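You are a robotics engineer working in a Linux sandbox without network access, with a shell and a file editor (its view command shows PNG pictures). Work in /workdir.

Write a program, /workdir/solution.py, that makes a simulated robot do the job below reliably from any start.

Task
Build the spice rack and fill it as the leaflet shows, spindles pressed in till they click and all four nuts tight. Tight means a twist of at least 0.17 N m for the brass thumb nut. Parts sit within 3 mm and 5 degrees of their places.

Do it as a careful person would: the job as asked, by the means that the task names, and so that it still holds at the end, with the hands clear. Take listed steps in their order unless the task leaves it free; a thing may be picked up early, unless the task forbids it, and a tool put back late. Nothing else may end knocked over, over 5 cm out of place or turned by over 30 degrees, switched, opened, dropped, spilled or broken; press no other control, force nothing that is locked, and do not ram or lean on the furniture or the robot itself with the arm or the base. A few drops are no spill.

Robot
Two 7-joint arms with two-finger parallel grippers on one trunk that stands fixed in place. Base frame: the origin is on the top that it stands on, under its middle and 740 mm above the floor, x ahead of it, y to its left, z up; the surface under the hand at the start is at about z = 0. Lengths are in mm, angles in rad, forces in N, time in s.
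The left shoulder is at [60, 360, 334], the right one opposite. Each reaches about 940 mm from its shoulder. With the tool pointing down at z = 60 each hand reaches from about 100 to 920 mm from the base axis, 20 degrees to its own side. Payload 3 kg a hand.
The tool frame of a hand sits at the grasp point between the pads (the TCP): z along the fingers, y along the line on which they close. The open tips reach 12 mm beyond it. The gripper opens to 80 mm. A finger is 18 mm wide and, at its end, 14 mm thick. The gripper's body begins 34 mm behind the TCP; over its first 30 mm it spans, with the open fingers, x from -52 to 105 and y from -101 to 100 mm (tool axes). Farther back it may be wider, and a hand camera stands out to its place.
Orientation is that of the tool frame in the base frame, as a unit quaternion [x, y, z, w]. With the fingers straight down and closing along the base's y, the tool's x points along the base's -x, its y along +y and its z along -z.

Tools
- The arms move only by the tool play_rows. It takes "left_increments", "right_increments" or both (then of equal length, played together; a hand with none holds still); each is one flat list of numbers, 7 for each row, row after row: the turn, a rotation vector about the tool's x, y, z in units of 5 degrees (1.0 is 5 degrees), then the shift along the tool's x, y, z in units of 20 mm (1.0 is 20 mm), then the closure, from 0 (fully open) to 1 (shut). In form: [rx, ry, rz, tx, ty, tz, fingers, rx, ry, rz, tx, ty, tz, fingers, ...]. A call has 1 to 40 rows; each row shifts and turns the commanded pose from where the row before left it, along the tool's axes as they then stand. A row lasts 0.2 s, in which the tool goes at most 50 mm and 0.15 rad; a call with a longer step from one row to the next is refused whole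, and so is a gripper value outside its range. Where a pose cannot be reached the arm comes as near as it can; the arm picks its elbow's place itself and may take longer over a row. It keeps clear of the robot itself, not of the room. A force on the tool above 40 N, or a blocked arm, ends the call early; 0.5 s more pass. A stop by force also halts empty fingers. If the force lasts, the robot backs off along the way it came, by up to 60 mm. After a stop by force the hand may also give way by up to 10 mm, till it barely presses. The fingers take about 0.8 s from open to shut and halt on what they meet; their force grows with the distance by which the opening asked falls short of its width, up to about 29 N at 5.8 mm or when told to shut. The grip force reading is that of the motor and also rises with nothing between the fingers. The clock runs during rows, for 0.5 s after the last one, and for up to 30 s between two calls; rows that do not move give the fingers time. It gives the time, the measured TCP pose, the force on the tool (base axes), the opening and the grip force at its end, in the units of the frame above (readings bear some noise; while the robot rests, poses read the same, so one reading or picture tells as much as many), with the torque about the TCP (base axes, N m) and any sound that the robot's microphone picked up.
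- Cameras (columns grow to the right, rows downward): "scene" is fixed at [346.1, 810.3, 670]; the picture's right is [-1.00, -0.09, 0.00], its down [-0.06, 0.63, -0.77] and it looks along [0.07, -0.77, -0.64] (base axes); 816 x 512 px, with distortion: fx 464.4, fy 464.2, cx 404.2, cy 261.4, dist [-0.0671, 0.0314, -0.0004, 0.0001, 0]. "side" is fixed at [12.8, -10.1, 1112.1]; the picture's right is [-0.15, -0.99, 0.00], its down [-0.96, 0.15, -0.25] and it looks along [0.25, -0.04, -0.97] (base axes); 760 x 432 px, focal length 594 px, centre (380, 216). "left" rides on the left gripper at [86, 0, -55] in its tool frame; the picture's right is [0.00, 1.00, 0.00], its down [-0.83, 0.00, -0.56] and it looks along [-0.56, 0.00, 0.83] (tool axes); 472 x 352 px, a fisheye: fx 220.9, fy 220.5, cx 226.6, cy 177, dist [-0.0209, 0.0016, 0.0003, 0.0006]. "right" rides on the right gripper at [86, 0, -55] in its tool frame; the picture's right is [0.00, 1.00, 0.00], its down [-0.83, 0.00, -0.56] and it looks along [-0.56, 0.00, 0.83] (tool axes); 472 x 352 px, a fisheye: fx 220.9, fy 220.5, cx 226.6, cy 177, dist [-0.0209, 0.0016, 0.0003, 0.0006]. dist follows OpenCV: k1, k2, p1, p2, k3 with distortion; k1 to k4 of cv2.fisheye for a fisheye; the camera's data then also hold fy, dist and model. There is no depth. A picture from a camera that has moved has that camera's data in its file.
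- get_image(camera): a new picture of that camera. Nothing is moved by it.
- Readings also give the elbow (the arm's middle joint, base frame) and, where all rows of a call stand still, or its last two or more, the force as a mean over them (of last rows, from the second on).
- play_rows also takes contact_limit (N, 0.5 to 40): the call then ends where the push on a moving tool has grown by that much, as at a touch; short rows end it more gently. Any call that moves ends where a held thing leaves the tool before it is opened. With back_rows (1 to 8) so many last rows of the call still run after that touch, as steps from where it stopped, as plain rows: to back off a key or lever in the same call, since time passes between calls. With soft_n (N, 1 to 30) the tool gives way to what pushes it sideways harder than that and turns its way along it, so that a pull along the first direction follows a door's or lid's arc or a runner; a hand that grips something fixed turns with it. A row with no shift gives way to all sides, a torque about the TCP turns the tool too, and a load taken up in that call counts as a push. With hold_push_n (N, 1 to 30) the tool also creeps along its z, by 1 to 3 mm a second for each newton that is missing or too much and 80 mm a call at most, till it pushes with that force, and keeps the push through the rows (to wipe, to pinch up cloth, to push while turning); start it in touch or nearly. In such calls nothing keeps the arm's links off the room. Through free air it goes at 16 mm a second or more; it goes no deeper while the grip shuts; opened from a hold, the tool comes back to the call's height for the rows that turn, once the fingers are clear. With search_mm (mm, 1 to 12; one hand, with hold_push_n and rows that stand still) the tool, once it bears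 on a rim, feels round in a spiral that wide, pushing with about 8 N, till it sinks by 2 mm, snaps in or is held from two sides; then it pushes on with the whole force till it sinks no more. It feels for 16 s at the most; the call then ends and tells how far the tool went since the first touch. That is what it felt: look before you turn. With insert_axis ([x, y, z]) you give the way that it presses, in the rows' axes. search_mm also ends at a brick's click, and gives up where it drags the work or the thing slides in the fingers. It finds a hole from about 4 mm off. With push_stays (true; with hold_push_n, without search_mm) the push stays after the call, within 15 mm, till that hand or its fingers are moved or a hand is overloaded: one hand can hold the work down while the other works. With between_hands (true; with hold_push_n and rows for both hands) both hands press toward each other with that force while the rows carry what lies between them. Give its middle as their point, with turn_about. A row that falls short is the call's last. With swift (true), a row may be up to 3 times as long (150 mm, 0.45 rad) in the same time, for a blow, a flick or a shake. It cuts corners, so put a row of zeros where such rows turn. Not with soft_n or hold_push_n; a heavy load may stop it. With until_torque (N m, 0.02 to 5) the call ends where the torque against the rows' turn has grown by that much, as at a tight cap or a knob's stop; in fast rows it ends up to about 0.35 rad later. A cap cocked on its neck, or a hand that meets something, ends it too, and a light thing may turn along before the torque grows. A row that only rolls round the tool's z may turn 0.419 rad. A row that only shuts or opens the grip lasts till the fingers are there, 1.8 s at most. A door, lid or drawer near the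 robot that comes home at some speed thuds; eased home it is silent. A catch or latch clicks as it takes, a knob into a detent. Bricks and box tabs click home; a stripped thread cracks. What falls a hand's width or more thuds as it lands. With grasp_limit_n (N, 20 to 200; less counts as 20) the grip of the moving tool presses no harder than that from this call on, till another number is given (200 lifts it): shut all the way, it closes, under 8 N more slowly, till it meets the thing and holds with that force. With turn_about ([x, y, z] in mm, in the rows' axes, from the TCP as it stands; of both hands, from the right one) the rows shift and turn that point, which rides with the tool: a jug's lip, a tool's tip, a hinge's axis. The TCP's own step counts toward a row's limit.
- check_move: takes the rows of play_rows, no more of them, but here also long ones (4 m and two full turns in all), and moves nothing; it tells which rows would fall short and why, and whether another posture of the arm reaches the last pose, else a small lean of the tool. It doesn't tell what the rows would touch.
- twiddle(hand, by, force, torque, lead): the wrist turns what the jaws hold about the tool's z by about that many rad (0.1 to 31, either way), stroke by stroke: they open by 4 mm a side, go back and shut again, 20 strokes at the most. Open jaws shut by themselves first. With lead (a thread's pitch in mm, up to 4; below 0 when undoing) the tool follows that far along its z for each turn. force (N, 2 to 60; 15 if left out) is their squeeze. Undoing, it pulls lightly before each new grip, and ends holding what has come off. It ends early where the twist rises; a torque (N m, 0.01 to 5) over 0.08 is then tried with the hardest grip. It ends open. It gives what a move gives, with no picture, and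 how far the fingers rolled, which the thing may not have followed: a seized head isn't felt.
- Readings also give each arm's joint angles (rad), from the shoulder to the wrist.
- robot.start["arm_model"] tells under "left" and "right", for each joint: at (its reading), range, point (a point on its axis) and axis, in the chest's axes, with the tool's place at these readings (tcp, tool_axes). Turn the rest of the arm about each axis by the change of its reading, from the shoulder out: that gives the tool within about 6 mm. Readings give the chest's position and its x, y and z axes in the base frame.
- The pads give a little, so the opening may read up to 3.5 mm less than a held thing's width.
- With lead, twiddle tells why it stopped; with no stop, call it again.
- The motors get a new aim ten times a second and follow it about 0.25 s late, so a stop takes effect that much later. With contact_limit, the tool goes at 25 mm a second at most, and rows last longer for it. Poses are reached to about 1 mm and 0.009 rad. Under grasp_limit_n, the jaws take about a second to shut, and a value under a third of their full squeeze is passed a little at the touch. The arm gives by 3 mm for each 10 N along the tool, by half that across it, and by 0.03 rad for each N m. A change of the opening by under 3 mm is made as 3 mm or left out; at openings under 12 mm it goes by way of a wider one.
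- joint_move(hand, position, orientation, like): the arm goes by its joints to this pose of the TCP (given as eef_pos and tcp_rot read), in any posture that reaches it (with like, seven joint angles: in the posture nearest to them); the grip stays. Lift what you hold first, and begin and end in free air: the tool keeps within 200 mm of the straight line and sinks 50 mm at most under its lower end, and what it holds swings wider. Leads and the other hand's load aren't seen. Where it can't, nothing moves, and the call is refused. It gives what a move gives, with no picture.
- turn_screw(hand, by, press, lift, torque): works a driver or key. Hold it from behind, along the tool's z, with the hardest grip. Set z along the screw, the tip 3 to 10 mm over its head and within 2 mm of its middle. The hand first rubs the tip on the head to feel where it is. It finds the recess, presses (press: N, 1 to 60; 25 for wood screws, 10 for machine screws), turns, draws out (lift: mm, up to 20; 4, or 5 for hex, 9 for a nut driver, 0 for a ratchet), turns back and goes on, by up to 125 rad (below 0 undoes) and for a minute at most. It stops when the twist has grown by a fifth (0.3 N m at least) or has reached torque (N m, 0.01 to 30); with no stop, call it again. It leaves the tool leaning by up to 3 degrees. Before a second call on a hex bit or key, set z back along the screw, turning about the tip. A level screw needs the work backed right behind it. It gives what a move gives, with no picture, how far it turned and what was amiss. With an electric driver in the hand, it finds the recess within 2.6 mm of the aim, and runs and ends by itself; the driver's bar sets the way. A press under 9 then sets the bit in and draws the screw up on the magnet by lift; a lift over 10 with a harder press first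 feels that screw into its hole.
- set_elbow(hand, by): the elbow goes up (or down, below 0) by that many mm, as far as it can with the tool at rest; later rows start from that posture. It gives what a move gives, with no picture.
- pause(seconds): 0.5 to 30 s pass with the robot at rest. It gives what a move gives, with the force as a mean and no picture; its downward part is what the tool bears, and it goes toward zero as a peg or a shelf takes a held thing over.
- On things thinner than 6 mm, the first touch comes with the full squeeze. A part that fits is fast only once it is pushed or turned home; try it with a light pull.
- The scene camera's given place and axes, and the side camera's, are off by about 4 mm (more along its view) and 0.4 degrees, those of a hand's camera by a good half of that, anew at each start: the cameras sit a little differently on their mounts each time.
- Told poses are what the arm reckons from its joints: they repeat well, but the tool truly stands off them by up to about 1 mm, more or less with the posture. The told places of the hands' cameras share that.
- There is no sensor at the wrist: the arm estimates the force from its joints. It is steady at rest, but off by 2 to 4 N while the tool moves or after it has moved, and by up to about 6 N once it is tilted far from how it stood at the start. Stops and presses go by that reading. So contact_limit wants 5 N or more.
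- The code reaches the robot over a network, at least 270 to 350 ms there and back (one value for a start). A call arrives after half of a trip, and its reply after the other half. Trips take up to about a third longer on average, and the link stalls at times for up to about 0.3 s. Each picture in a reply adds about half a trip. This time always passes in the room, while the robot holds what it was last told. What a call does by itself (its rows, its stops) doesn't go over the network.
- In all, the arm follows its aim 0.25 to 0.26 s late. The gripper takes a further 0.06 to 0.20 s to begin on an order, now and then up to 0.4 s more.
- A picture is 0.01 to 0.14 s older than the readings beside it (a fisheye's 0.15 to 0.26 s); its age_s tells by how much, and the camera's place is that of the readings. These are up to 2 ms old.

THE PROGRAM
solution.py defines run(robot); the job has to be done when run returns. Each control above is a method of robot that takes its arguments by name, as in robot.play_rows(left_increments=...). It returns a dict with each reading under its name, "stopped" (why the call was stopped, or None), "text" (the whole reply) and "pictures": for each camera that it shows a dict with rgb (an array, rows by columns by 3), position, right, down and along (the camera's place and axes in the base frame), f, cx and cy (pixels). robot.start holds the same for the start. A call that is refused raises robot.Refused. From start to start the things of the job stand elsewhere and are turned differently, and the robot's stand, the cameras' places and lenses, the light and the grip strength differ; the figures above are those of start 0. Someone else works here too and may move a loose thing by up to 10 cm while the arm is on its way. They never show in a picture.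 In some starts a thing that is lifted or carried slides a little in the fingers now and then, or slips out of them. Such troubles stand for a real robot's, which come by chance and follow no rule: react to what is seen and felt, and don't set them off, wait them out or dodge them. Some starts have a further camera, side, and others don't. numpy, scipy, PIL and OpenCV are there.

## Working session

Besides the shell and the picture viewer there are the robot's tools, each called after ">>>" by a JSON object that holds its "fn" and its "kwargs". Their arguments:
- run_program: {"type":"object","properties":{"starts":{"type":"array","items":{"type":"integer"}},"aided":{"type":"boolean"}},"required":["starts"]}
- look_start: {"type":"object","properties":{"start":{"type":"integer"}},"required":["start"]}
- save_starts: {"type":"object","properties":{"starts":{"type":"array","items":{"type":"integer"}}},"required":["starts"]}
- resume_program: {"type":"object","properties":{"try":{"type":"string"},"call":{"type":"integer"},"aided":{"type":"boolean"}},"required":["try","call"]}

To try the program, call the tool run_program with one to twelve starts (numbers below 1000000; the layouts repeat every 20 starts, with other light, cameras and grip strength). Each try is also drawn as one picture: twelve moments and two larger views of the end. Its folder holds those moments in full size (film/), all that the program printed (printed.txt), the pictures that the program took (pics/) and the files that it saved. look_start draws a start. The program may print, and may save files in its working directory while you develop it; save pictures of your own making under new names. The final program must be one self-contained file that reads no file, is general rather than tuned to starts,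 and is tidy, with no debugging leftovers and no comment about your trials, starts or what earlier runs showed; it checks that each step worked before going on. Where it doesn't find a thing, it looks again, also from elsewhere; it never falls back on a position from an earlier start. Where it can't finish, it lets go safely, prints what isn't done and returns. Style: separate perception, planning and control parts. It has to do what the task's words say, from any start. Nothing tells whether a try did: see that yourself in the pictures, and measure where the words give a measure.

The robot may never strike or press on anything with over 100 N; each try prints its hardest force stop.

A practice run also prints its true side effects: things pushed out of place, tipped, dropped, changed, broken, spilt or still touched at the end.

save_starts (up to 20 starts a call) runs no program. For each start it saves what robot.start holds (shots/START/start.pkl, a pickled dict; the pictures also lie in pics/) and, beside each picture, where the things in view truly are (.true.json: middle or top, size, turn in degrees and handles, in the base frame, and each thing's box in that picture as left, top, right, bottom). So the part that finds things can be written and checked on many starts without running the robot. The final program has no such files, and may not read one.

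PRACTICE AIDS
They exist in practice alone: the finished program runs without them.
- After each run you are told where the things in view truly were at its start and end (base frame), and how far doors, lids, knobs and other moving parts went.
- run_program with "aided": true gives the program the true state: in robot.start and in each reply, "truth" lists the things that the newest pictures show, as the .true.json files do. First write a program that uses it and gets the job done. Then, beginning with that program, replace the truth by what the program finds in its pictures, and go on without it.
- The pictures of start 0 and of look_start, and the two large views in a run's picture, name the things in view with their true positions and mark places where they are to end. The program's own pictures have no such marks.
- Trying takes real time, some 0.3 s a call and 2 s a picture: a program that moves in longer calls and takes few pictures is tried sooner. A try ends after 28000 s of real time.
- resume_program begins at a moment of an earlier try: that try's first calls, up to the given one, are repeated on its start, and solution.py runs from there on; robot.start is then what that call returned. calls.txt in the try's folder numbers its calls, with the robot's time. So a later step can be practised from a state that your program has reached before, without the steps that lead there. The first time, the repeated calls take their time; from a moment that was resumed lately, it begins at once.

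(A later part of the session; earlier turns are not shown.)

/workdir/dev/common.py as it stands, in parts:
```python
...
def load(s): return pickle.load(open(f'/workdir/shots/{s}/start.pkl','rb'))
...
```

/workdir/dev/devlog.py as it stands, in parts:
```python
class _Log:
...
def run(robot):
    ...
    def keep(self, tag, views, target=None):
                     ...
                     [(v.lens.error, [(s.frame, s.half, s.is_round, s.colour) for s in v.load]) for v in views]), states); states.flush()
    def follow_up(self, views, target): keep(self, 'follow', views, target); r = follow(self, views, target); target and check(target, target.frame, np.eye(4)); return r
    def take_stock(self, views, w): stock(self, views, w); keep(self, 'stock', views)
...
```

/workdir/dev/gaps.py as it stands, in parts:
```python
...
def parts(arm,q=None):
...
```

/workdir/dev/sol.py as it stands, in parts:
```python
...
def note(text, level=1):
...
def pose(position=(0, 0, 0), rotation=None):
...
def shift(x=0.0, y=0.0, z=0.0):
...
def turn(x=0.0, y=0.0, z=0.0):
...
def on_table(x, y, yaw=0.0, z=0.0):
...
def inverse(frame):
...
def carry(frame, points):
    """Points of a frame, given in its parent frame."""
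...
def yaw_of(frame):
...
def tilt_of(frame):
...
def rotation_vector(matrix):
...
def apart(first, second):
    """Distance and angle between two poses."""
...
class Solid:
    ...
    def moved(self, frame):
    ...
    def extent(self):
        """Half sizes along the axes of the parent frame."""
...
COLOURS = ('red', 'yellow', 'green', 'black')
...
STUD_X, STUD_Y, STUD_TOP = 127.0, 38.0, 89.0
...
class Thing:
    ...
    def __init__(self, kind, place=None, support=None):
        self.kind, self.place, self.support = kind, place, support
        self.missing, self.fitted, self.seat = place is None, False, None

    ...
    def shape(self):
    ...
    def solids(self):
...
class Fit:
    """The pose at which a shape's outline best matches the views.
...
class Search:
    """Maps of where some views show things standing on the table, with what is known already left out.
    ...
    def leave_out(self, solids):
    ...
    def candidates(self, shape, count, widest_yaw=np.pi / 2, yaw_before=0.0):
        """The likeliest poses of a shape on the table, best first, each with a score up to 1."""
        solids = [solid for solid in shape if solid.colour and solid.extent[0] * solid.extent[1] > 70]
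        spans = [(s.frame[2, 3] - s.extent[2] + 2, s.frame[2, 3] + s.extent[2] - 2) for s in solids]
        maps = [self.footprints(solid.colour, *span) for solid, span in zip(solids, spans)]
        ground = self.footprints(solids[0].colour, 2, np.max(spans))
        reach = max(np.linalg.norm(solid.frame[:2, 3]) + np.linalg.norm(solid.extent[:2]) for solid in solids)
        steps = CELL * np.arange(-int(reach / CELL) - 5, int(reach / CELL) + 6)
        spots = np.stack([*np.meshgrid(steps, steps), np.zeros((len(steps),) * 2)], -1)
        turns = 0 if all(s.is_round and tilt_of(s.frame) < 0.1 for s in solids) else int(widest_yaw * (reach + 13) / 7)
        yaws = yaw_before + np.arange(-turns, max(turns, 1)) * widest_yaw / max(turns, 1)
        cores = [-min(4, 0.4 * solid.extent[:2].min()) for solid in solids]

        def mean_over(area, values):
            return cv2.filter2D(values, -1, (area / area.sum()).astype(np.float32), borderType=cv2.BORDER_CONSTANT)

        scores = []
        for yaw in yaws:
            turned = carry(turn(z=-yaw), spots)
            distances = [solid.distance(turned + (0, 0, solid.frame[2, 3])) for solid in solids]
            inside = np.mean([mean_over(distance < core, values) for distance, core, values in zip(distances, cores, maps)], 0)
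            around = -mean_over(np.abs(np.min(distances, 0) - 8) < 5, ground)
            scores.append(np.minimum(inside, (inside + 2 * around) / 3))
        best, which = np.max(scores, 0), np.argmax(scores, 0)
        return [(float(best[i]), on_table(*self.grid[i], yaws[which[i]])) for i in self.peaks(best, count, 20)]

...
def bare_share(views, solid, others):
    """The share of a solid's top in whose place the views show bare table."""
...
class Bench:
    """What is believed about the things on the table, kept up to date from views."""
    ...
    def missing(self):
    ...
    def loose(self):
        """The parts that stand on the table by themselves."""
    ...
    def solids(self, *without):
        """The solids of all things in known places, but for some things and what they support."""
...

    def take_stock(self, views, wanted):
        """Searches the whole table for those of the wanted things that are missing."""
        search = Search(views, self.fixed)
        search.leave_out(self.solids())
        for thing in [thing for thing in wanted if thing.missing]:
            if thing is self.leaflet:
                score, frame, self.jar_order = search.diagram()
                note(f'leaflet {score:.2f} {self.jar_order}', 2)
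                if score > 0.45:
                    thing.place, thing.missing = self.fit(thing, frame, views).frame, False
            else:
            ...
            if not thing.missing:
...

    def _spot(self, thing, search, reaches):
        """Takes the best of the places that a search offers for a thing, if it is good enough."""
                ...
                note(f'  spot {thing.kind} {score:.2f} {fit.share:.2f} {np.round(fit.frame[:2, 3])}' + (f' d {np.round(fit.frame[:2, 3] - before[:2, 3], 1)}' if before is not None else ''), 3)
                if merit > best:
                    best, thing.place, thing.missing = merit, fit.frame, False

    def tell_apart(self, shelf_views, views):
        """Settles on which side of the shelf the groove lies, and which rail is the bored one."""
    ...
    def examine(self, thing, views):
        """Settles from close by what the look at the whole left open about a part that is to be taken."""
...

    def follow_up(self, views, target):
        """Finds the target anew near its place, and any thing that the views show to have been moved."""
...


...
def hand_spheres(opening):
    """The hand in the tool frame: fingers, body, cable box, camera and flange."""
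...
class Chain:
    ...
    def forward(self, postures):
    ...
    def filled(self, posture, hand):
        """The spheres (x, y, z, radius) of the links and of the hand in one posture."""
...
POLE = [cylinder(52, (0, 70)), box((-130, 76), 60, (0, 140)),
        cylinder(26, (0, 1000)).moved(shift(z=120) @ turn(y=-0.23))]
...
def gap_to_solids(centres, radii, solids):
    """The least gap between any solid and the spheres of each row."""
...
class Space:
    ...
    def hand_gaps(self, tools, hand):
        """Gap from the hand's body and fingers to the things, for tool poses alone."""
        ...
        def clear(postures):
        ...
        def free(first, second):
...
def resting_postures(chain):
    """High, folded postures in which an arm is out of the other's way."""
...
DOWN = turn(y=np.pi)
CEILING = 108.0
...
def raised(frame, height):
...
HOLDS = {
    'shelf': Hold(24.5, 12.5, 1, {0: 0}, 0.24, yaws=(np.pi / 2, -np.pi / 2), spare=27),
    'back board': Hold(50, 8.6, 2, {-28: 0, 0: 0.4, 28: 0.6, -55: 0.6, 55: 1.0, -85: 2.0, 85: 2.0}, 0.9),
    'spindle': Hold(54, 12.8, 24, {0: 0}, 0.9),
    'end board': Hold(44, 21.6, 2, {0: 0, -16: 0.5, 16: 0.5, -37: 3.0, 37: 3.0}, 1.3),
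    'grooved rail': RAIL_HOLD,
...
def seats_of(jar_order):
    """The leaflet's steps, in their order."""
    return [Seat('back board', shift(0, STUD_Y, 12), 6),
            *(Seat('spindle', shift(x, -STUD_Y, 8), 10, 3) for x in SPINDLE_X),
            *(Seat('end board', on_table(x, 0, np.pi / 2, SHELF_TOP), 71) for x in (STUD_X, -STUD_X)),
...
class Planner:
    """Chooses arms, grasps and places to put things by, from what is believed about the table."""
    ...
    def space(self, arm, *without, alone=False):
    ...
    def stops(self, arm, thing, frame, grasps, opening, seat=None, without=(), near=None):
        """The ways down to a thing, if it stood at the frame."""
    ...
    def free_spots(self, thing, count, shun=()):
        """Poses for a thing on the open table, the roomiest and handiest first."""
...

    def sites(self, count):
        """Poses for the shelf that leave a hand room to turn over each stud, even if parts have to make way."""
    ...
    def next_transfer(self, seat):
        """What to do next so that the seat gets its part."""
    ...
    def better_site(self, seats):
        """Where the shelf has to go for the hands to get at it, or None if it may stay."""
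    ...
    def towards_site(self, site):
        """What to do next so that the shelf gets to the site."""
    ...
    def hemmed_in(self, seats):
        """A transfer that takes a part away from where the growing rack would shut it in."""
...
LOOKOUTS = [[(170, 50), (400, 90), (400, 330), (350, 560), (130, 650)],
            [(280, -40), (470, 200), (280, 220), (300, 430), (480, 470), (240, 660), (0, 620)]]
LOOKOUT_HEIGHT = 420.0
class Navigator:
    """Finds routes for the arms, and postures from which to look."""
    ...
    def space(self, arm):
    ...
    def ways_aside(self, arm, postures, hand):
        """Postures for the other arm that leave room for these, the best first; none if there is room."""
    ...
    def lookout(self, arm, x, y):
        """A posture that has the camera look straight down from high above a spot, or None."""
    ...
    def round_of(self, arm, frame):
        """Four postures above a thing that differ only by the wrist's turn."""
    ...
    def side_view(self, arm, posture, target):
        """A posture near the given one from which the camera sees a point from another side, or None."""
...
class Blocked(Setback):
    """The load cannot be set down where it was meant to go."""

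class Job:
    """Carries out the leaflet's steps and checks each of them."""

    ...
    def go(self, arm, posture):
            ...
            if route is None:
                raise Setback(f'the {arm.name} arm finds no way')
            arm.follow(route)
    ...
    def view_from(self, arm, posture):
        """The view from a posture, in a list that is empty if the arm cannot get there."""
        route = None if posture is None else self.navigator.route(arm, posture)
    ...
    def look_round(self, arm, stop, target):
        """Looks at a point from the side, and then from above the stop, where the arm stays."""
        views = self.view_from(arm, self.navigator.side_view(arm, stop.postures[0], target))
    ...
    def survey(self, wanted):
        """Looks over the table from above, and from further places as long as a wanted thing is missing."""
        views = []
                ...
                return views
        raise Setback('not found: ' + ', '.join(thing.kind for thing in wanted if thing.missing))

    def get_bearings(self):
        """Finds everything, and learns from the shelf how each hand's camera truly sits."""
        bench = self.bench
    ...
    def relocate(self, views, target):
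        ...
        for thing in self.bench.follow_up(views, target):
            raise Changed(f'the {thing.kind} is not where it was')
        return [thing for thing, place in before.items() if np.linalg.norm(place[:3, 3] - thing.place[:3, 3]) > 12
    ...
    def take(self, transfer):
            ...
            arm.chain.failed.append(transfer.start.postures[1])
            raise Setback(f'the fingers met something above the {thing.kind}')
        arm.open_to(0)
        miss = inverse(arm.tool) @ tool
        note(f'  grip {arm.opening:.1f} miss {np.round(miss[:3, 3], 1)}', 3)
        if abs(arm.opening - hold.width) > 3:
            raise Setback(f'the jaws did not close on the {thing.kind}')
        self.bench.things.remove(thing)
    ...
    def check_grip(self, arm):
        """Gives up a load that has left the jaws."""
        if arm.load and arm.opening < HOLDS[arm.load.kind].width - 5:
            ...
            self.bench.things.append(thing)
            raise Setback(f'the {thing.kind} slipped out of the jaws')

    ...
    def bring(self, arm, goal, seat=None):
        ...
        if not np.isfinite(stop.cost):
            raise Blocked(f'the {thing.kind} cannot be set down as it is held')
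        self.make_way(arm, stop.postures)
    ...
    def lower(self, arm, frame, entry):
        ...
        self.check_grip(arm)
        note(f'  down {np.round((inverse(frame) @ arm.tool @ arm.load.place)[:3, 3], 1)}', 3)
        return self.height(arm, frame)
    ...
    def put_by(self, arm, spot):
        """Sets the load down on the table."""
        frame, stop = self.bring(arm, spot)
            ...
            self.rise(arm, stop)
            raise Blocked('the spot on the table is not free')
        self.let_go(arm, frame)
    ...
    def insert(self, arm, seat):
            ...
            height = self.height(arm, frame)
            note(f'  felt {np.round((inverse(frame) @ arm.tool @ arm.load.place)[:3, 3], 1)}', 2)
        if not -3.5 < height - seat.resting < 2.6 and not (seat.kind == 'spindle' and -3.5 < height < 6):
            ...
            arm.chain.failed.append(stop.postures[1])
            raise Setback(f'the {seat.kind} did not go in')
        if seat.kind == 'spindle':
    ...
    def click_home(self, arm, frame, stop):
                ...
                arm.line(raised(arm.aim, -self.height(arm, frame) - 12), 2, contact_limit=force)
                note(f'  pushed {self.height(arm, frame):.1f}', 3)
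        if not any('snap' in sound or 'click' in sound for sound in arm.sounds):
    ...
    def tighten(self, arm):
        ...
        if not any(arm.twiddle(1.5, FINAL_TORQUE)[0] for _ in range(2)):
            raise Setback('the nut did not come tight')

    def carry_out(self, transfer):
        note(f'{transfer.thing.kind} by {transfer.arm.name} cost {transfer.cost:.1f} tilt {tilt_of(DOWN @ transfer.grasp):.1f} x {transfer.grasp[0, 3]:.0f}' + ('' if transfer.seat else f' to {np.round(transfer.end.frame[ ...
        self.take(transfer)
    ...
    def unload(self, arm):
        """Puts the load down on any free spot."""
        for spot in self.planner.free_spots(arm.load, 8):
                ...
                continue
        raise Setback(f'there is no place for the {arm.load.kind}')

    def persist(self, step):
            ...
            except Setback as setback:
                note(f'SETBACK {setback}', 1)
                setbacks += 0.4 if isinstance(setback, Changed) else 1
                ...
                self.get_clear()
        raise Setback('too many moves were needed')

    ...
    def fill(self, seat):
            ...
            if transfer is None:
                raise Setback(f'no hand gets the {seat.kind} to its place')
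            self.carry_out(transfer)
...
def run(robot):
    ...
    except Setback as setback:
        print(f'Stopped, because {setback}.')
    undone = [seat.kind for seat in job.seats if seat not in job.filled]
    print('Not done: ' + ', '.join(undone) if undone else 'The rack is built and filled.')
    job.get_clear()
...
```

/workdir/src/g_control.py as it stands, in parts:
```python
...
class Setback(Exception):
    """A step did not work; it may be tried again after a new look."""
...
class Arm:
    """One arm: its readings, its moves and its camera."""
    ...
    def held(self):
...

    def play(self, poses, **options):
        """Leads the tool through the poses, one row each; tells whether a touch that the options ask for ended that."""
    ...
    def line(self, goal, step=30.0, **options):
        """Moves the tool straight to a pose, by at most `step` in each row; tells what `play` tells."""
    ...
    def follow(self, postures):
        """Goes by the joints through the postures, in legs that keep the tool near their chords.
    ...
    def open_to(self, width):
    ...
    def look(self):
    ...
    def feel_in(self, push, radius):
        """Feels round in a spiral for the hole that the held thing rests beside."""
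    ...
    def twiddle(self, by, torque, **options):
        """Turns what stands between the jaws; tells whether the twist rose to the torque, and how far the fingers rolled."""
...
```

```bash
cd /workdir && cp -r src bak/src_ctx4 && cat > src/h_job.py <<'EOF'


# ======================================================================================================
# The job
# ======================================================================================================

ATTEMPTS = 7
RUN_DOWN_TORQUE, FINAL_TORQUES, THREAD_ANGLE = 0.12, (0.26, 0.22, 0.19), 46.0


class Changed(Setback):
    """The table or the load is not as the plan took it to be."""


class Blocked(Setback):
    """The load cannot be set down where it was meant to go."""


@contextmanager
def blaming(arm, stop):
    """Makes later plans shun the stop's posture if the moves there go wrong."""
    try:
        yield
    except Changed:
        raise
    except Setback:
        arm.chain.failed.append(stop.postures[1])
        raise


class Job:
    """Carries out the leaflet's steps and checks each of them."""

    def __init__(self, robot):
        readings = dict(robot.start)
        self.arms = left, right = [Arm(robot, name, readings) for name in ('left', 'right')]
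        left.other, right.other = right, left
        self.bench = Bench(POLE + left.chain.stand + right.chain.stand)
        self.planner, self.navigator = Planner(self.arms, self.bench), Navigator(self.bench)
        self.seats, self.filled, self.misfits, self.berth = seats_of(COLOURS), [], 0, None

    # Getting about and looking

    def go(self, arm, posture):
        if np.abs(arm.posture - posture).max() > 0.01:
            route = self.navigator.route(arm, posture)
            if route is None:
                raise Setback(f'the {arm.name} arm finds no way')
            arm.follow(route)

    def make_way(self, arm, postures):
        for rest in self.navigator.ways_aside(arm, postures, arm.hand()):
            route = self.navigator.route(arm.other, rest)
            if route is not None:
                return arm.other.follow(route)

    def view_from(self, arm, posture):
        """The view from a posture, in a list that is empty if the arm cannot get there."""
        route = None if posture is None else self.navigator.route(arm, posture)
        if route is None:
            return []
        arm.follow(route)
        return [arm.look()]

    def look_round(self, arm, stop, point):
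        """Looks at a point from the side, and then from above the stop, where the arm stays."""
        views = self.view_from(arm, self.navigator.side_view(arm, stop.postures[0], point))
        self.go(arm, stop.postures[0])
        return views + [arm.look()]

    def survey(self, wanted):
        """Looks over the table from above, and from further places as long as a wanted thing is missing."""
        views = []
        for spots in LOOKOUTS:
            for arm in self.arms:
                side = np.sign(arm.chain.shoulder[1])
                self.make_way(arm, [resting_postures(arm.chain)[5]])
                for x, y in spots:
                    views += self.view_from(arm, self.navigator.lookout(arm, x, side * y))
            self.bench.take_stock(views, wanted)
            if not any(thing.missing for thing in wanted):
                return views
        raise Setback('not found: ' + ', '.join(thing.kind for thing in wanted if thing.missing))

    def get_bearings(self):
        """Finds everything, and learns from the shelf how each hand's camera truly sits."""
        bench = self.bench
        for arm in self.arms:
            arm.line(raised(arm.tool, max(LOOKOUT_HEIGHT - arm.tool[2, 3], 0)), 45)
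        views = self.survey(bench.landmarks)
        close = []
        for arm in self.arms[::-1]:
            postures = self.navigator.round_of(arm, bench.shelf.frame)
            if len(postures):
                self.make_way(arm, postures)
                own = [view for posture in postures for view in self.view_from(arm, posture)]
                if own:
                    self.relocate(own, bench.shelf)
                    bench.calibrate(own)
                close += own
        bench.refine(bench.loose(), views)
        bench.take_stock(views, bench.things)
        if bench.missing():
            views += self.survey(bench.things)
        bench.tell_apart(close or views, views)
        self.seats = seats_of(bench.jar_order)
        return True

    def relocate(self, views, target, point=None):
        """Brings the bench up to date from the views; nothing that they should show may be gone."""
        for thing in self.bench.follow_up(views, target, point):
            raise Changed(f'the {thing.kind} is not where it was')

    def confirm(self, arm, planned, tool, opening, thing):
        """Makes sure that a pose of the tool, as the last look has it, is still near the plan and free."""
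        distance, angle = apart(planned, tool)
        gap = self.planner.space(arm, thing).hand_gaps(tool[None], hand_spheres(opening))[0]
        if distance > 15 or angle > 0.15 or gap < 0.5:
            raise Changed(f'the way down is not as planned')

    # Taking up and setting down

    def approach(self, transfer):
        """Lowers the open jaws round a thing, after a look at how it stands; gives the pose that they were to take."""
        arm, thing, stop, hold = transfer.arm, transfer.thing, transfer.start, HOLDS[transfer.thing.kind]
        self.make_way(arm, [*stop.postures, *transfer.end.postures])
        if abs(arm.opening - hold.wide) > 3:
            arm.open_to(hold.wide)
        planned = stop.frame @ transfer.grasp
        grasp = inverse(thing.frame) @ planned
        views = self.look_round(arm, stop, planned[:3, 3])
        self.relocate(views, thing.root, planned[:3, 3])
        self.bench.examine(thing, views)
        tool = thing.frame @ grasp
        self.confirm(arm, planned, tool, hold.wide, thing)
        arm.line(raised(tool, arm.aim[2, 3] - tool[2, 3]))
        if arm.line(tool, 10, contact_limit=12) and apart(tool, arm.tool)[0] > 3:
            self.bench.not_there(thing)
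            raise Setback(f'the fingers met something above the {thing.kind}')
        return tool

    def take(self, transfer):
        arm, thing = transfer.arm, transfer.thing
        tool = self.approach(transfer)
        self.grip(arm, thing)
        miss = inverse(arm.tool) @ tool
        note(f'  grip {arm.opening:.1f} miss {np.round(miss[:3, 3], 1)}', 3)
        self.berth = (thing.support, thing.place, thing.seat)
        self.bench.things.remove(thing)
        thing.place = shift(miss[0, 3], 0, miss[2, 3]) @ turn(y=rotation_vector(miss[:3, :3])[1]) @ inverse(transfer.grasp)
        thing.support, thing.seat, arm.load = None, None, thing
        arm.line(raised(arm.aim, 20), 6)
        self.rise(arm, transfer.start)

    def grip(self, arm, thing):
        arm.open_to(0)
        if abs(arm.opening - HOLDS[thing.kind].width) > 3:
            note(f'  grip {arm.opening:.1f}', 3)
            self.bench.not_there(thing)
            raise Setback(f'the jaws did not close on the {thing.kind}')
        thing.fallen = False

    def check_grip(self, arm):
        """Gives up a load that has left the jaws."""
        if arm.load and arm.opening < HOLDS[arm.load.kind].width - 5:
            thing, arm.load = arm.load, None
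            self.bench.let_fall(thing, arm.tool @ thing.place, *self.berth)
            raise Changed(f'the {thing.kind} slipped out of the jaws')

    def measure_load(self, arm, views):
        """Sees whether the held part has slid or swung in the jaws."""
        place = self.bench.place_in_hand(arm.load, views)
        if place is not None:
            arm.load.place = place
            for view in views:
                view.load = arm.held()

    def bring(self, arm, goal, seat=None):
        """Carries the load over its goal and looks; gives the stop there and the pose that the part is to take."""
        thing, bench, opening = arm.load, self.bench, HOLDS[arm.load.kind].loose
        grasp = inverse(thing.place)
        stop = self.planner.stops(arm, thing, goal, grasp[None], opening, seat, near=arm.posture)[0]
        if not np.isfinite(stop.cost):
            raise Blocked(f'the {thing.kind} cannot be set down as it is held')
        variant = inverse(bench.shelf.frame) @ stop.frame if seat else None
        point = raised(stop.frame, seat.entry if seat else 0)[:3, 3]
        with blaming(arm, stop):
            self.make_way(arm, stop.postures)
            views = self.look_round(arm, stop, point)
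        self.check_grip(arm)
        self.measure_load(arm, views)
        self.relocate(views, bench.shelf if seat else None, point)
        frame = bench.shelf.frame @ variant if seat else stop.frame
        self.confirm(arm, stop.frame @ grasp, frame @ inverse(thing.place), opening, thing)
        return stop, frame

    def lower(self, arm, frame, entry):
        """Lets the load down till it bears on something."""
        tool = frame @ inverse(arm.load.place)
        arm.line(raised(tool, arm.aim[2, 3] - tool[2, 3]))
        if not arm.line(raised(tool, entry + 10), 10, contact_limit=12):
            way = np.concatenate([np.arange(entry + 6, 7, -5), np.arange(6, -4.5, -2)])
            arm.play([raised(tool, height) for height in way], contact_limit=8)
        self.check_grip(arm)
        note(f'  down {np.round((inverse(frame) @ arm.tool @ arm.load.place)[:3, 3], 1)}', 3)

    @staticmethod
    def height(arm, frame):
        """How far above the frame the load stands."""
        return (arm.tool @ arm.load.place)[2, 3] - frame[2, 3]

    def let_go(self, arm, place, support=None, seat=None):
        thing, arm.load = arm.load, None
        thing.place, thing.support, thing.seat = place, support, seat
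        self.bench.things.append(thing)
        arm.aim = raised(arm.tool, 0.5)
        arm.open_to(HOLDS[thing.kind].loose)
        return thing

    def rise(self, arm, stop):
        arm.line(raised(arm.aim, max(arm.chain.forward(stop.postures[0])[0, 2, 3] - arm.aim[2, 3], 5)), 20)
        self.check_grip(arm)

    def put_by(self, arm, spot):
        """Sets the load down on the table."""
        stop, frame = self.bring(arm, spot)
        if not self.planner.has_room(arm.load, frame):
            raise Blocked('the spot on the table is taken')
        with blaming(arm, stop):
            self.lower(arm, frame, 0)
        if self.height(arm, frame) > 12:
            self.rise(arm, stop)
            raise Blocked('the spot on the table is not free')
        self.let_go(arm, frame)
        self.rise(arm, stop)

    def unload(self, arm):
        """Puts the load down on any free spot."""
        for spot in self.planner.free_spots(arm.load, 8):
            with suppress(Blocked):
                return self.put_by(arm, spot)
        raise Setback(f'there is no place for the {arm.load.kind}')

    # Building

    def insert(self, arm, seat):
        """Puts the load into its seat and makes it fast there; a part that will not go in is put by, to be taken anew."""
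        shelf = self.bench.shelf
        stop, frame = self.bring(arm, shelf.frame @ seat.place, seat)
        self.berth = (shelf, raised(seat.place, seat.resting), seat)
        with blaming(arm, stop):
            arm.sounds.clear()
            self.lower(arm, frame, seat.entry)
            went_in = self.click_home(arm, frame, seat) if seat.kind == 'spindle' else self.settle(arm, frame, seat)
        if not went_in:
            self.misfits += 1
            arm.chain.failed.append(stop.postures[1])
            self.rise(arm, stop)
            if seat.kind != 'spindle':
                self.unload(arm)
            raise Setback(f'the {seat.kind} did not go in')
        thing = self.let_go(arm, self.berth[1], shelf, seat)
        self.make_fast(arm, thing, stop)

    def feel_down(self, arm, frame, enough):
        """Feels for the way in wherever the load rests on a rim, till it is low enough or gets no lower."""
        before = np.inf
        while enough < self.height(arm, frame) < before - 1.5:
            before = self.height(arm, frame)
            arm.feel_in(10, min(4 + 2 * self.misfits, 9))
            if self.height(arm, frame) > enough:
                arm.line(raised(arm.aim, -self.height(arm, frame) - 3), 4, contact_limit=8)
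            self.check_grip(arm)
            note(f'  felt {np.round((inverse(frame) @ arm.tool @ arm.load.place)[:3, 3], 1)}', 2)

    def settle(self, arm, frame, seat):
        """Tells whether the load has come down on its seat."""
        self.feel_down(arm, frame, seat.resting + 1.3)
        return -3.5 < self.height(arm, frame) - seat.resting < 2.4

    def click_home(self, arm, frame, seat):
        """Presses a spindle whose peg has found its hole; tells whether it clicked."""
        self.feel_down(arm, frame, seat.entry - 3)
        for force in (25, 34):
            if not arm.heard_click() and self.height(arm, frame) < seat.entry - 3:
                arm.line(raised(arm.aim, -self.height(arm, frame) - 12), 2, contact_limit=force)
                note(f'  pushed {self.height(arm, frame):.1f}', 3)
        return arm.heard_click()

    def tighten(self, arm):
        """Runs down the nut between the jaws, and tightens it with as high a torque as the pads will carry."""
        middle, left = arm.tool[:3, 3], THREAD_ANGLE
        for _ in range(8):
            firm, angle = arm.twiddle(min(left, 16.0), RUN_DOWN_TORQUE, lead=1.0)
            left -= angle
            note(f'  nut {THREAD_ANGLE - left:.1f} {np.round(arm.tool[:3, 3] - middle, 1)}', 3)
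            if firm and any(arm.twiddle(0.5, torque)[0] for torque in FINAL_TORQUES):
                return
            if left < 0.5:
                break
            arm.line(shift(*np.clip(middle - arm.tool[:3, 3], -3, 3)[:2]) @ arm.aim)
        raise Setback('the nut did not come tight')

    def make_fast(self, arm, thing, stop):
        """Finishes a step whose part is in its seat, between the open jaws."""
        if thing.kind == 'nut':
            with blaming(arm, stop):
                self.tighten(arm)
        thing.place, thing.fitted = thing.seat.place, True
        self.filled.append(thing.seat)
        self.rise(arm, stop)

    def carry_out(self, transfer):
        note(f'{transfer.thing.kind} by {transfer.arm.name} cost {transfer.cost:.1f} tilt {tilt_of(DOWN @ transfer.grasp):.1f} x {transfer.grasp[0, 3]:.0f}' + ('' if transfer.seat else f' to {np.round(transfer.end.frame[:2, 3])}'), 2)
        arm, thing = transfer.arm, transfer.thing
        if thing.kind == 'nut' and thing.seat and thing.seat is transfer.seat:
            with blaming(arm, transfer.start):
                self.approach(transfer)
                self.grip(arm, thing)
            return self.make_fast(arm, thing, transfer.start)
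        with blaming(arm, transfer.start):
            self.take(transfer)
        if transfer.seat:
            self.insert(arm, transfer.seat)
        else:
            self.put_by(arm, transfer.end.frame)

    # The order of the work

    def persist(self, step):
        """Repeats a step, getting clear after each setback, till it says that it is done."""
        setbacks = 0
        for _ in range(4 * ATTEMPTS):
            try:
                if step():
                    return
            except Setback as setback:
                note(f'SETBACK {setback}', 1)
                setbacks += 0.4 if isinstance(setback, Changed) else 1
                if setbacks >= ATTEMPTS:
                    raise
                self.get_clear()
        raise Setback('too many moves were needed')

    def get_clear(self):
        """Opens jaws that hold nothing, and lifts both hands above the parts."""
        for arm in self.arms:
            with suppress(Setback):
                self.check_grip(arm)
            with suppress(Setback):
                arm.aim = arm.tool
                if not arm.load and arm.closure > 0.95:
                    arm.open_to(max(arm.opening + 14, 30))
                hand = arm.hand()
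                lowest = (carry(arm.tool, hand[:, :3])[:, 2] - hand[:, 3]).min()
                if lowest < CEILING - 15:
                    arm.line(raised(arm.aim, CEILING - lowest), 15)

    def regroup(self):
        """Empties the hands and finds what has gone astray."""
        for arm in self.arms:
            if arm.load:
                self.unload(arm)
        if self.bench.missing():
            self.survey(self.bench.things)

    def move_shelf(self, site):
        self.regroup()
        transfer = self.planner.towards_site(site)
        if transfer:
            self.carry_out(transfer)
        return transfer is None or transfer.thing is self.bench.shelf

    def free_parts(self):
        self.regroup()
        transfer = self.planner.hemmed_in(self.seats)
        if transfer:
            self.carry_out(transfer)
        return transfer is None

    def fill(self, seat):
        if seat not in self.filled:
            bearer = next((arm for arm in self.arms if arm.load and arm.load.kind == seat.kind), None)
            if bearer:
                if self.bench.missing():
                    self.survey(self.bench.things)
                try:
                    self.insert(bearer, seat)
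                except Blocked:
                    self.unload(bearer)
            else:
                self.regroup()
                transfer = self.planner.next_transfer(seat)
                if transfer is None:
                    raise Setback(f'no hand gets the {seat.kind} to its place')
                self.carry_out(transfer)
        return seat in self.filled

    def work(self):
        self.persist(self.get_bearings)
        site = self.planner.better_site(self.seats)
        with suppress(Setback):
            if site is not None:
                self.persist(lambda: self.move_shelf(site))
            self.persist(self.free_parts)
        for seat in self.seats:
            self.get_clear()
            self.persist(lambda: self.fill(seat))
            self.misfits = 0
            for arm in self.arms:
                arm.chain.failed.clear()

    def withdraw(self):
        """Puts down whatever is still held, and takes both hands away from the table."""
        for arm in 3 * self.arms:
            self.get_clear()
            with suppress(Setback):
                if arm.load:
                    self.unload(arm)
                self.go(arm, resting_postures(arm.chain)[0])


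def run(robot):
    job = Job(robot)
    try:
        job.work()
    except Setback as setback:
        print(f'Stopped, because {setback}.')
    finally:
        job.withdraw()
        undone = [seat.kind for seat in job.seats if seat not in job.filled]
        print('Not done: ' + ', '.join(undone) if undone else 'The rack is built and filled.')
EOF
python3 - <<'EOF'
import re
p='/workdir/src/c2_search.py'; s=open(p).read()
s=s.replace("solids = [solid for solid in shape if solid.colour and solid.extent[0] * solid.extent[1] > 70]","solids = [solid for solid in shape if solid.colour and solid.extent[0] * solid.extent[1] > 70] or shape[:1]")
s=s.replace("                if merit > best:\n                    best, thing.place","                if merit > best and (fit.share > 0.3 or fit.count < 15):\n                    best, thing.place")
i=s.index("    def follow_up(")
s=s[:i]+'''    def follow_up(self, views, target, point=None):
        """Finds the target anew near its place, and checks the things round a point; gives those that are gone."""
        bareness = {target: 1.0} if target else {}
        near = []
        for thing in self.things if point is not None else ():
            if thing.support is None and not thing.missing and thing not in (self.leaflet, target):
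                solid = thing.solids()[0]
                share = bare_share(views, solid, self.fixed + self.solids(thing)) if solid.distance(point) < 230 else 0
                if share > 0.25:
                    bareness[thing] = share
                elif solid.distance(point) < 130:
                    near.append(thing)
        for thing in bareness:
            thing.missing = True
        for thing, share in bareness.items():
            reach = 130 + np.linalg.norm(thing.shape[0].half[:2])
            search = Search(views, self.fixed, [(middle - reach, middle + reach) for middle in thing.place[:2, 3]])
            search.leave_out(self.solids())
            self._spot(thing, search, (8, 4, 2, 2))
            thing.missing &= bool(share > 0.6)
        self.refine(near, views, 0.7)
        return [thing for thing in bareness if thing.missing]

    def place_in_hand(self, thing, views):
        """Where a held part sits in the tool frame, if it has plainly slid down or swung; else None."""
        down = -thing.place[:3, 2]
        pivot = pose(rotation=np.column_stack([np.cross((0, 1, 0), down), (0, 1, 0), down]))
        swings = 0.5 if thing.kind == 'nut' or 'jar' in thing.kind else 10
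        others = self.fixed + self.solids()
        still = Fit(thing.shape, thing.place, views, others, np.full(6, 0.02), (2,), pivot, in_hand=True)
        fit = Fit(thing.shape, thing.place, views, others, (0.5, 0.5, 8, 0.5, swings, 0.5), (14, 8, 4, 2, 2), pivot, in_hand=True)
        slid, swung = fit.values[2] - 1.3, fit.values[4] / 100
        note(f'  load z {slid:.1f} pitch {np.degrees(swung):.1f} {still.share:.2f}>{fit.share:.2f} n{fit.count}', 3)
        if fit.share > max(0.8, still.share + 0.15) and fit.count > 20 and (slid > 3.5 or abs(swung) > 0.1):
            note('  LOAD MOVED', 2)
            return pivot @ shift(z=slid * (slid > 3.5)) @ turn(y=swung) @ inverse(pivot) @ thing.place
        return None

    def let_fall(self, thing, frame, support, place, seat):
        """A part that fell from the frame is expected at its last place on a support if it hung over that."""
        thing.place, thing.support, thing.seat, thing.fallen = place, support, seat, True
        if support is None or np.linalg.norm(thing.frame[:2, 3] - frame[:2, 3]) > 10:
            thing.place, thing.support, thing.seat = on_table(*frame[:2, 3], yaw_of(frame)), None, None
            thing.missing = True
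        self.things.append(thing)

    def not_there(self, thing):
        """The jaws did not get a thing: one that has fallen is then not where it was expected."""
        if thing.fallen and thing.support:
            thing.place, thing.support, thing.seat = on_table(*thing.frame[:2, 3], yaw_of(thing.frame)), None, None
            thing.missing = True
'''
s=s.replace('''    def take_stock(self''','''    def refine(self, things, views, least_share=0.5):
        for thing in things:
            fit = self.fit(thing, thing.frame, views, (3, 2))
            if fit.share > least_share and fit.count > 15:
                thing.place = fit.frame

    def calibrate(self, views):
        """Corrects the seat of one hand's camera, and the shelf's place, from views all round the shelf."""
        fit = self.fit(self.shelf, self.shelf.frame, views, (10, 6, 3, 2, 2), calibrate=len(views) > 2)
        note(f'calibrated {np.round(fit.values[6:], 1)} {fit.share:.2f}', 2)
        self.shelf.place = fit.frame

    def take_stock(self''')
open(p,'w').write(s)
p='/workdir/src/b_parts.py'; s=open(p).read()
s=s.replace("self.missing, self.fitted, self.seat = place is None, False, None","self.missing, self.fallen, self.fitted, self.seat = place is None, False, False, None")
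open(p,'w').write(s)
p='/workdir/src/f_grasps.py'; s=open(p).read()
s=s.replace("shift(x, -STUD_Y, 8), 10, 3)","shift(x, -STUD_Y, 8), 10, 1.5)")
s=s.replace('''    def sites(self, count):''','''    def has_room(self, thing, frame):
        spheres = thing.shape[0].moved(frame).spheres(25)
        return gap_to_solids(spheres[None, :, :3], spheres[:, 3], self.bench.solids(thing))[0] > 5

    def sites(self, count):''')
open(p,'w').write(s)
p='/workdir/src/g_control.py'; s=open(p).read()
s=s.replace('''    def play(self, poses''','''    def heard_click(self):
        return any('snap' in sound or 'click' in sound for sound in self.sounds)

    def play(self, poses''')
open(p,'w').write(s)
p='/workdir/dev/devlog.py'; s=open(p).read()
s=s.replace("def follow_up(self, views, target): keep(self, 'follow', views, target); r = follow(self, views, target)","def follow_up(self, views, target, point=None): keep(self, 'follow', views, target); r = follow(self, views, target, point)")
open(p,'w').write(s)
EOF
sed -i "s/raise Changed(f'the way down/raise Changed('the way down/" src/h_job.py
dev/build.sh devlog && python3 -m pyflakes dev/sol.py 2>&1 | head; time python3 dev/smoke.py 022_start24 60; cat /tmp/smoke/notes.txt | grep -v spot | tail -20 | cut -c1-150
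```

```text
python3.13: No module named pyflakes
diverged/ended at 62 joint_move vs joint_move
[26 36s] leaflet 0.83 ('red', 'yellow', 'green', 'black')
[36 62s]   TRUE shelf [-0.3  0.7  0.5] tilt 0 yaw 0.7
[36 62s] calibrated [-1.2  1.1 -0.6 -0.2  0.4  0.3 -0.5] 1.00
[48 88s]   TRUE shelf [-0.6  0.2  0.5] tilt 0 yaw 0.5
[48 88s] calibrated [-0.6 -0.5  4.9 -0.6  0.   0.1 -0.4] 0.99
[48 88s] groove -0.79 holes [-0.02  0.64]
[48 88s] hardship 0.0
[48 88s] back board by left cost 0.1 tilt 0.0 x -28
[54 130s]   TRUE back board [-0.2  0.6  0. ] tilt 0 yaw -0.6
[54 130s]   board [-0.4  0.8  0.3] 0.85
[57 137s]   grip 8.6 miss [ 0.1 -0.4 -0.4]
real	0m19.792s
user	0m19.448s
sys	0m0.400s
```

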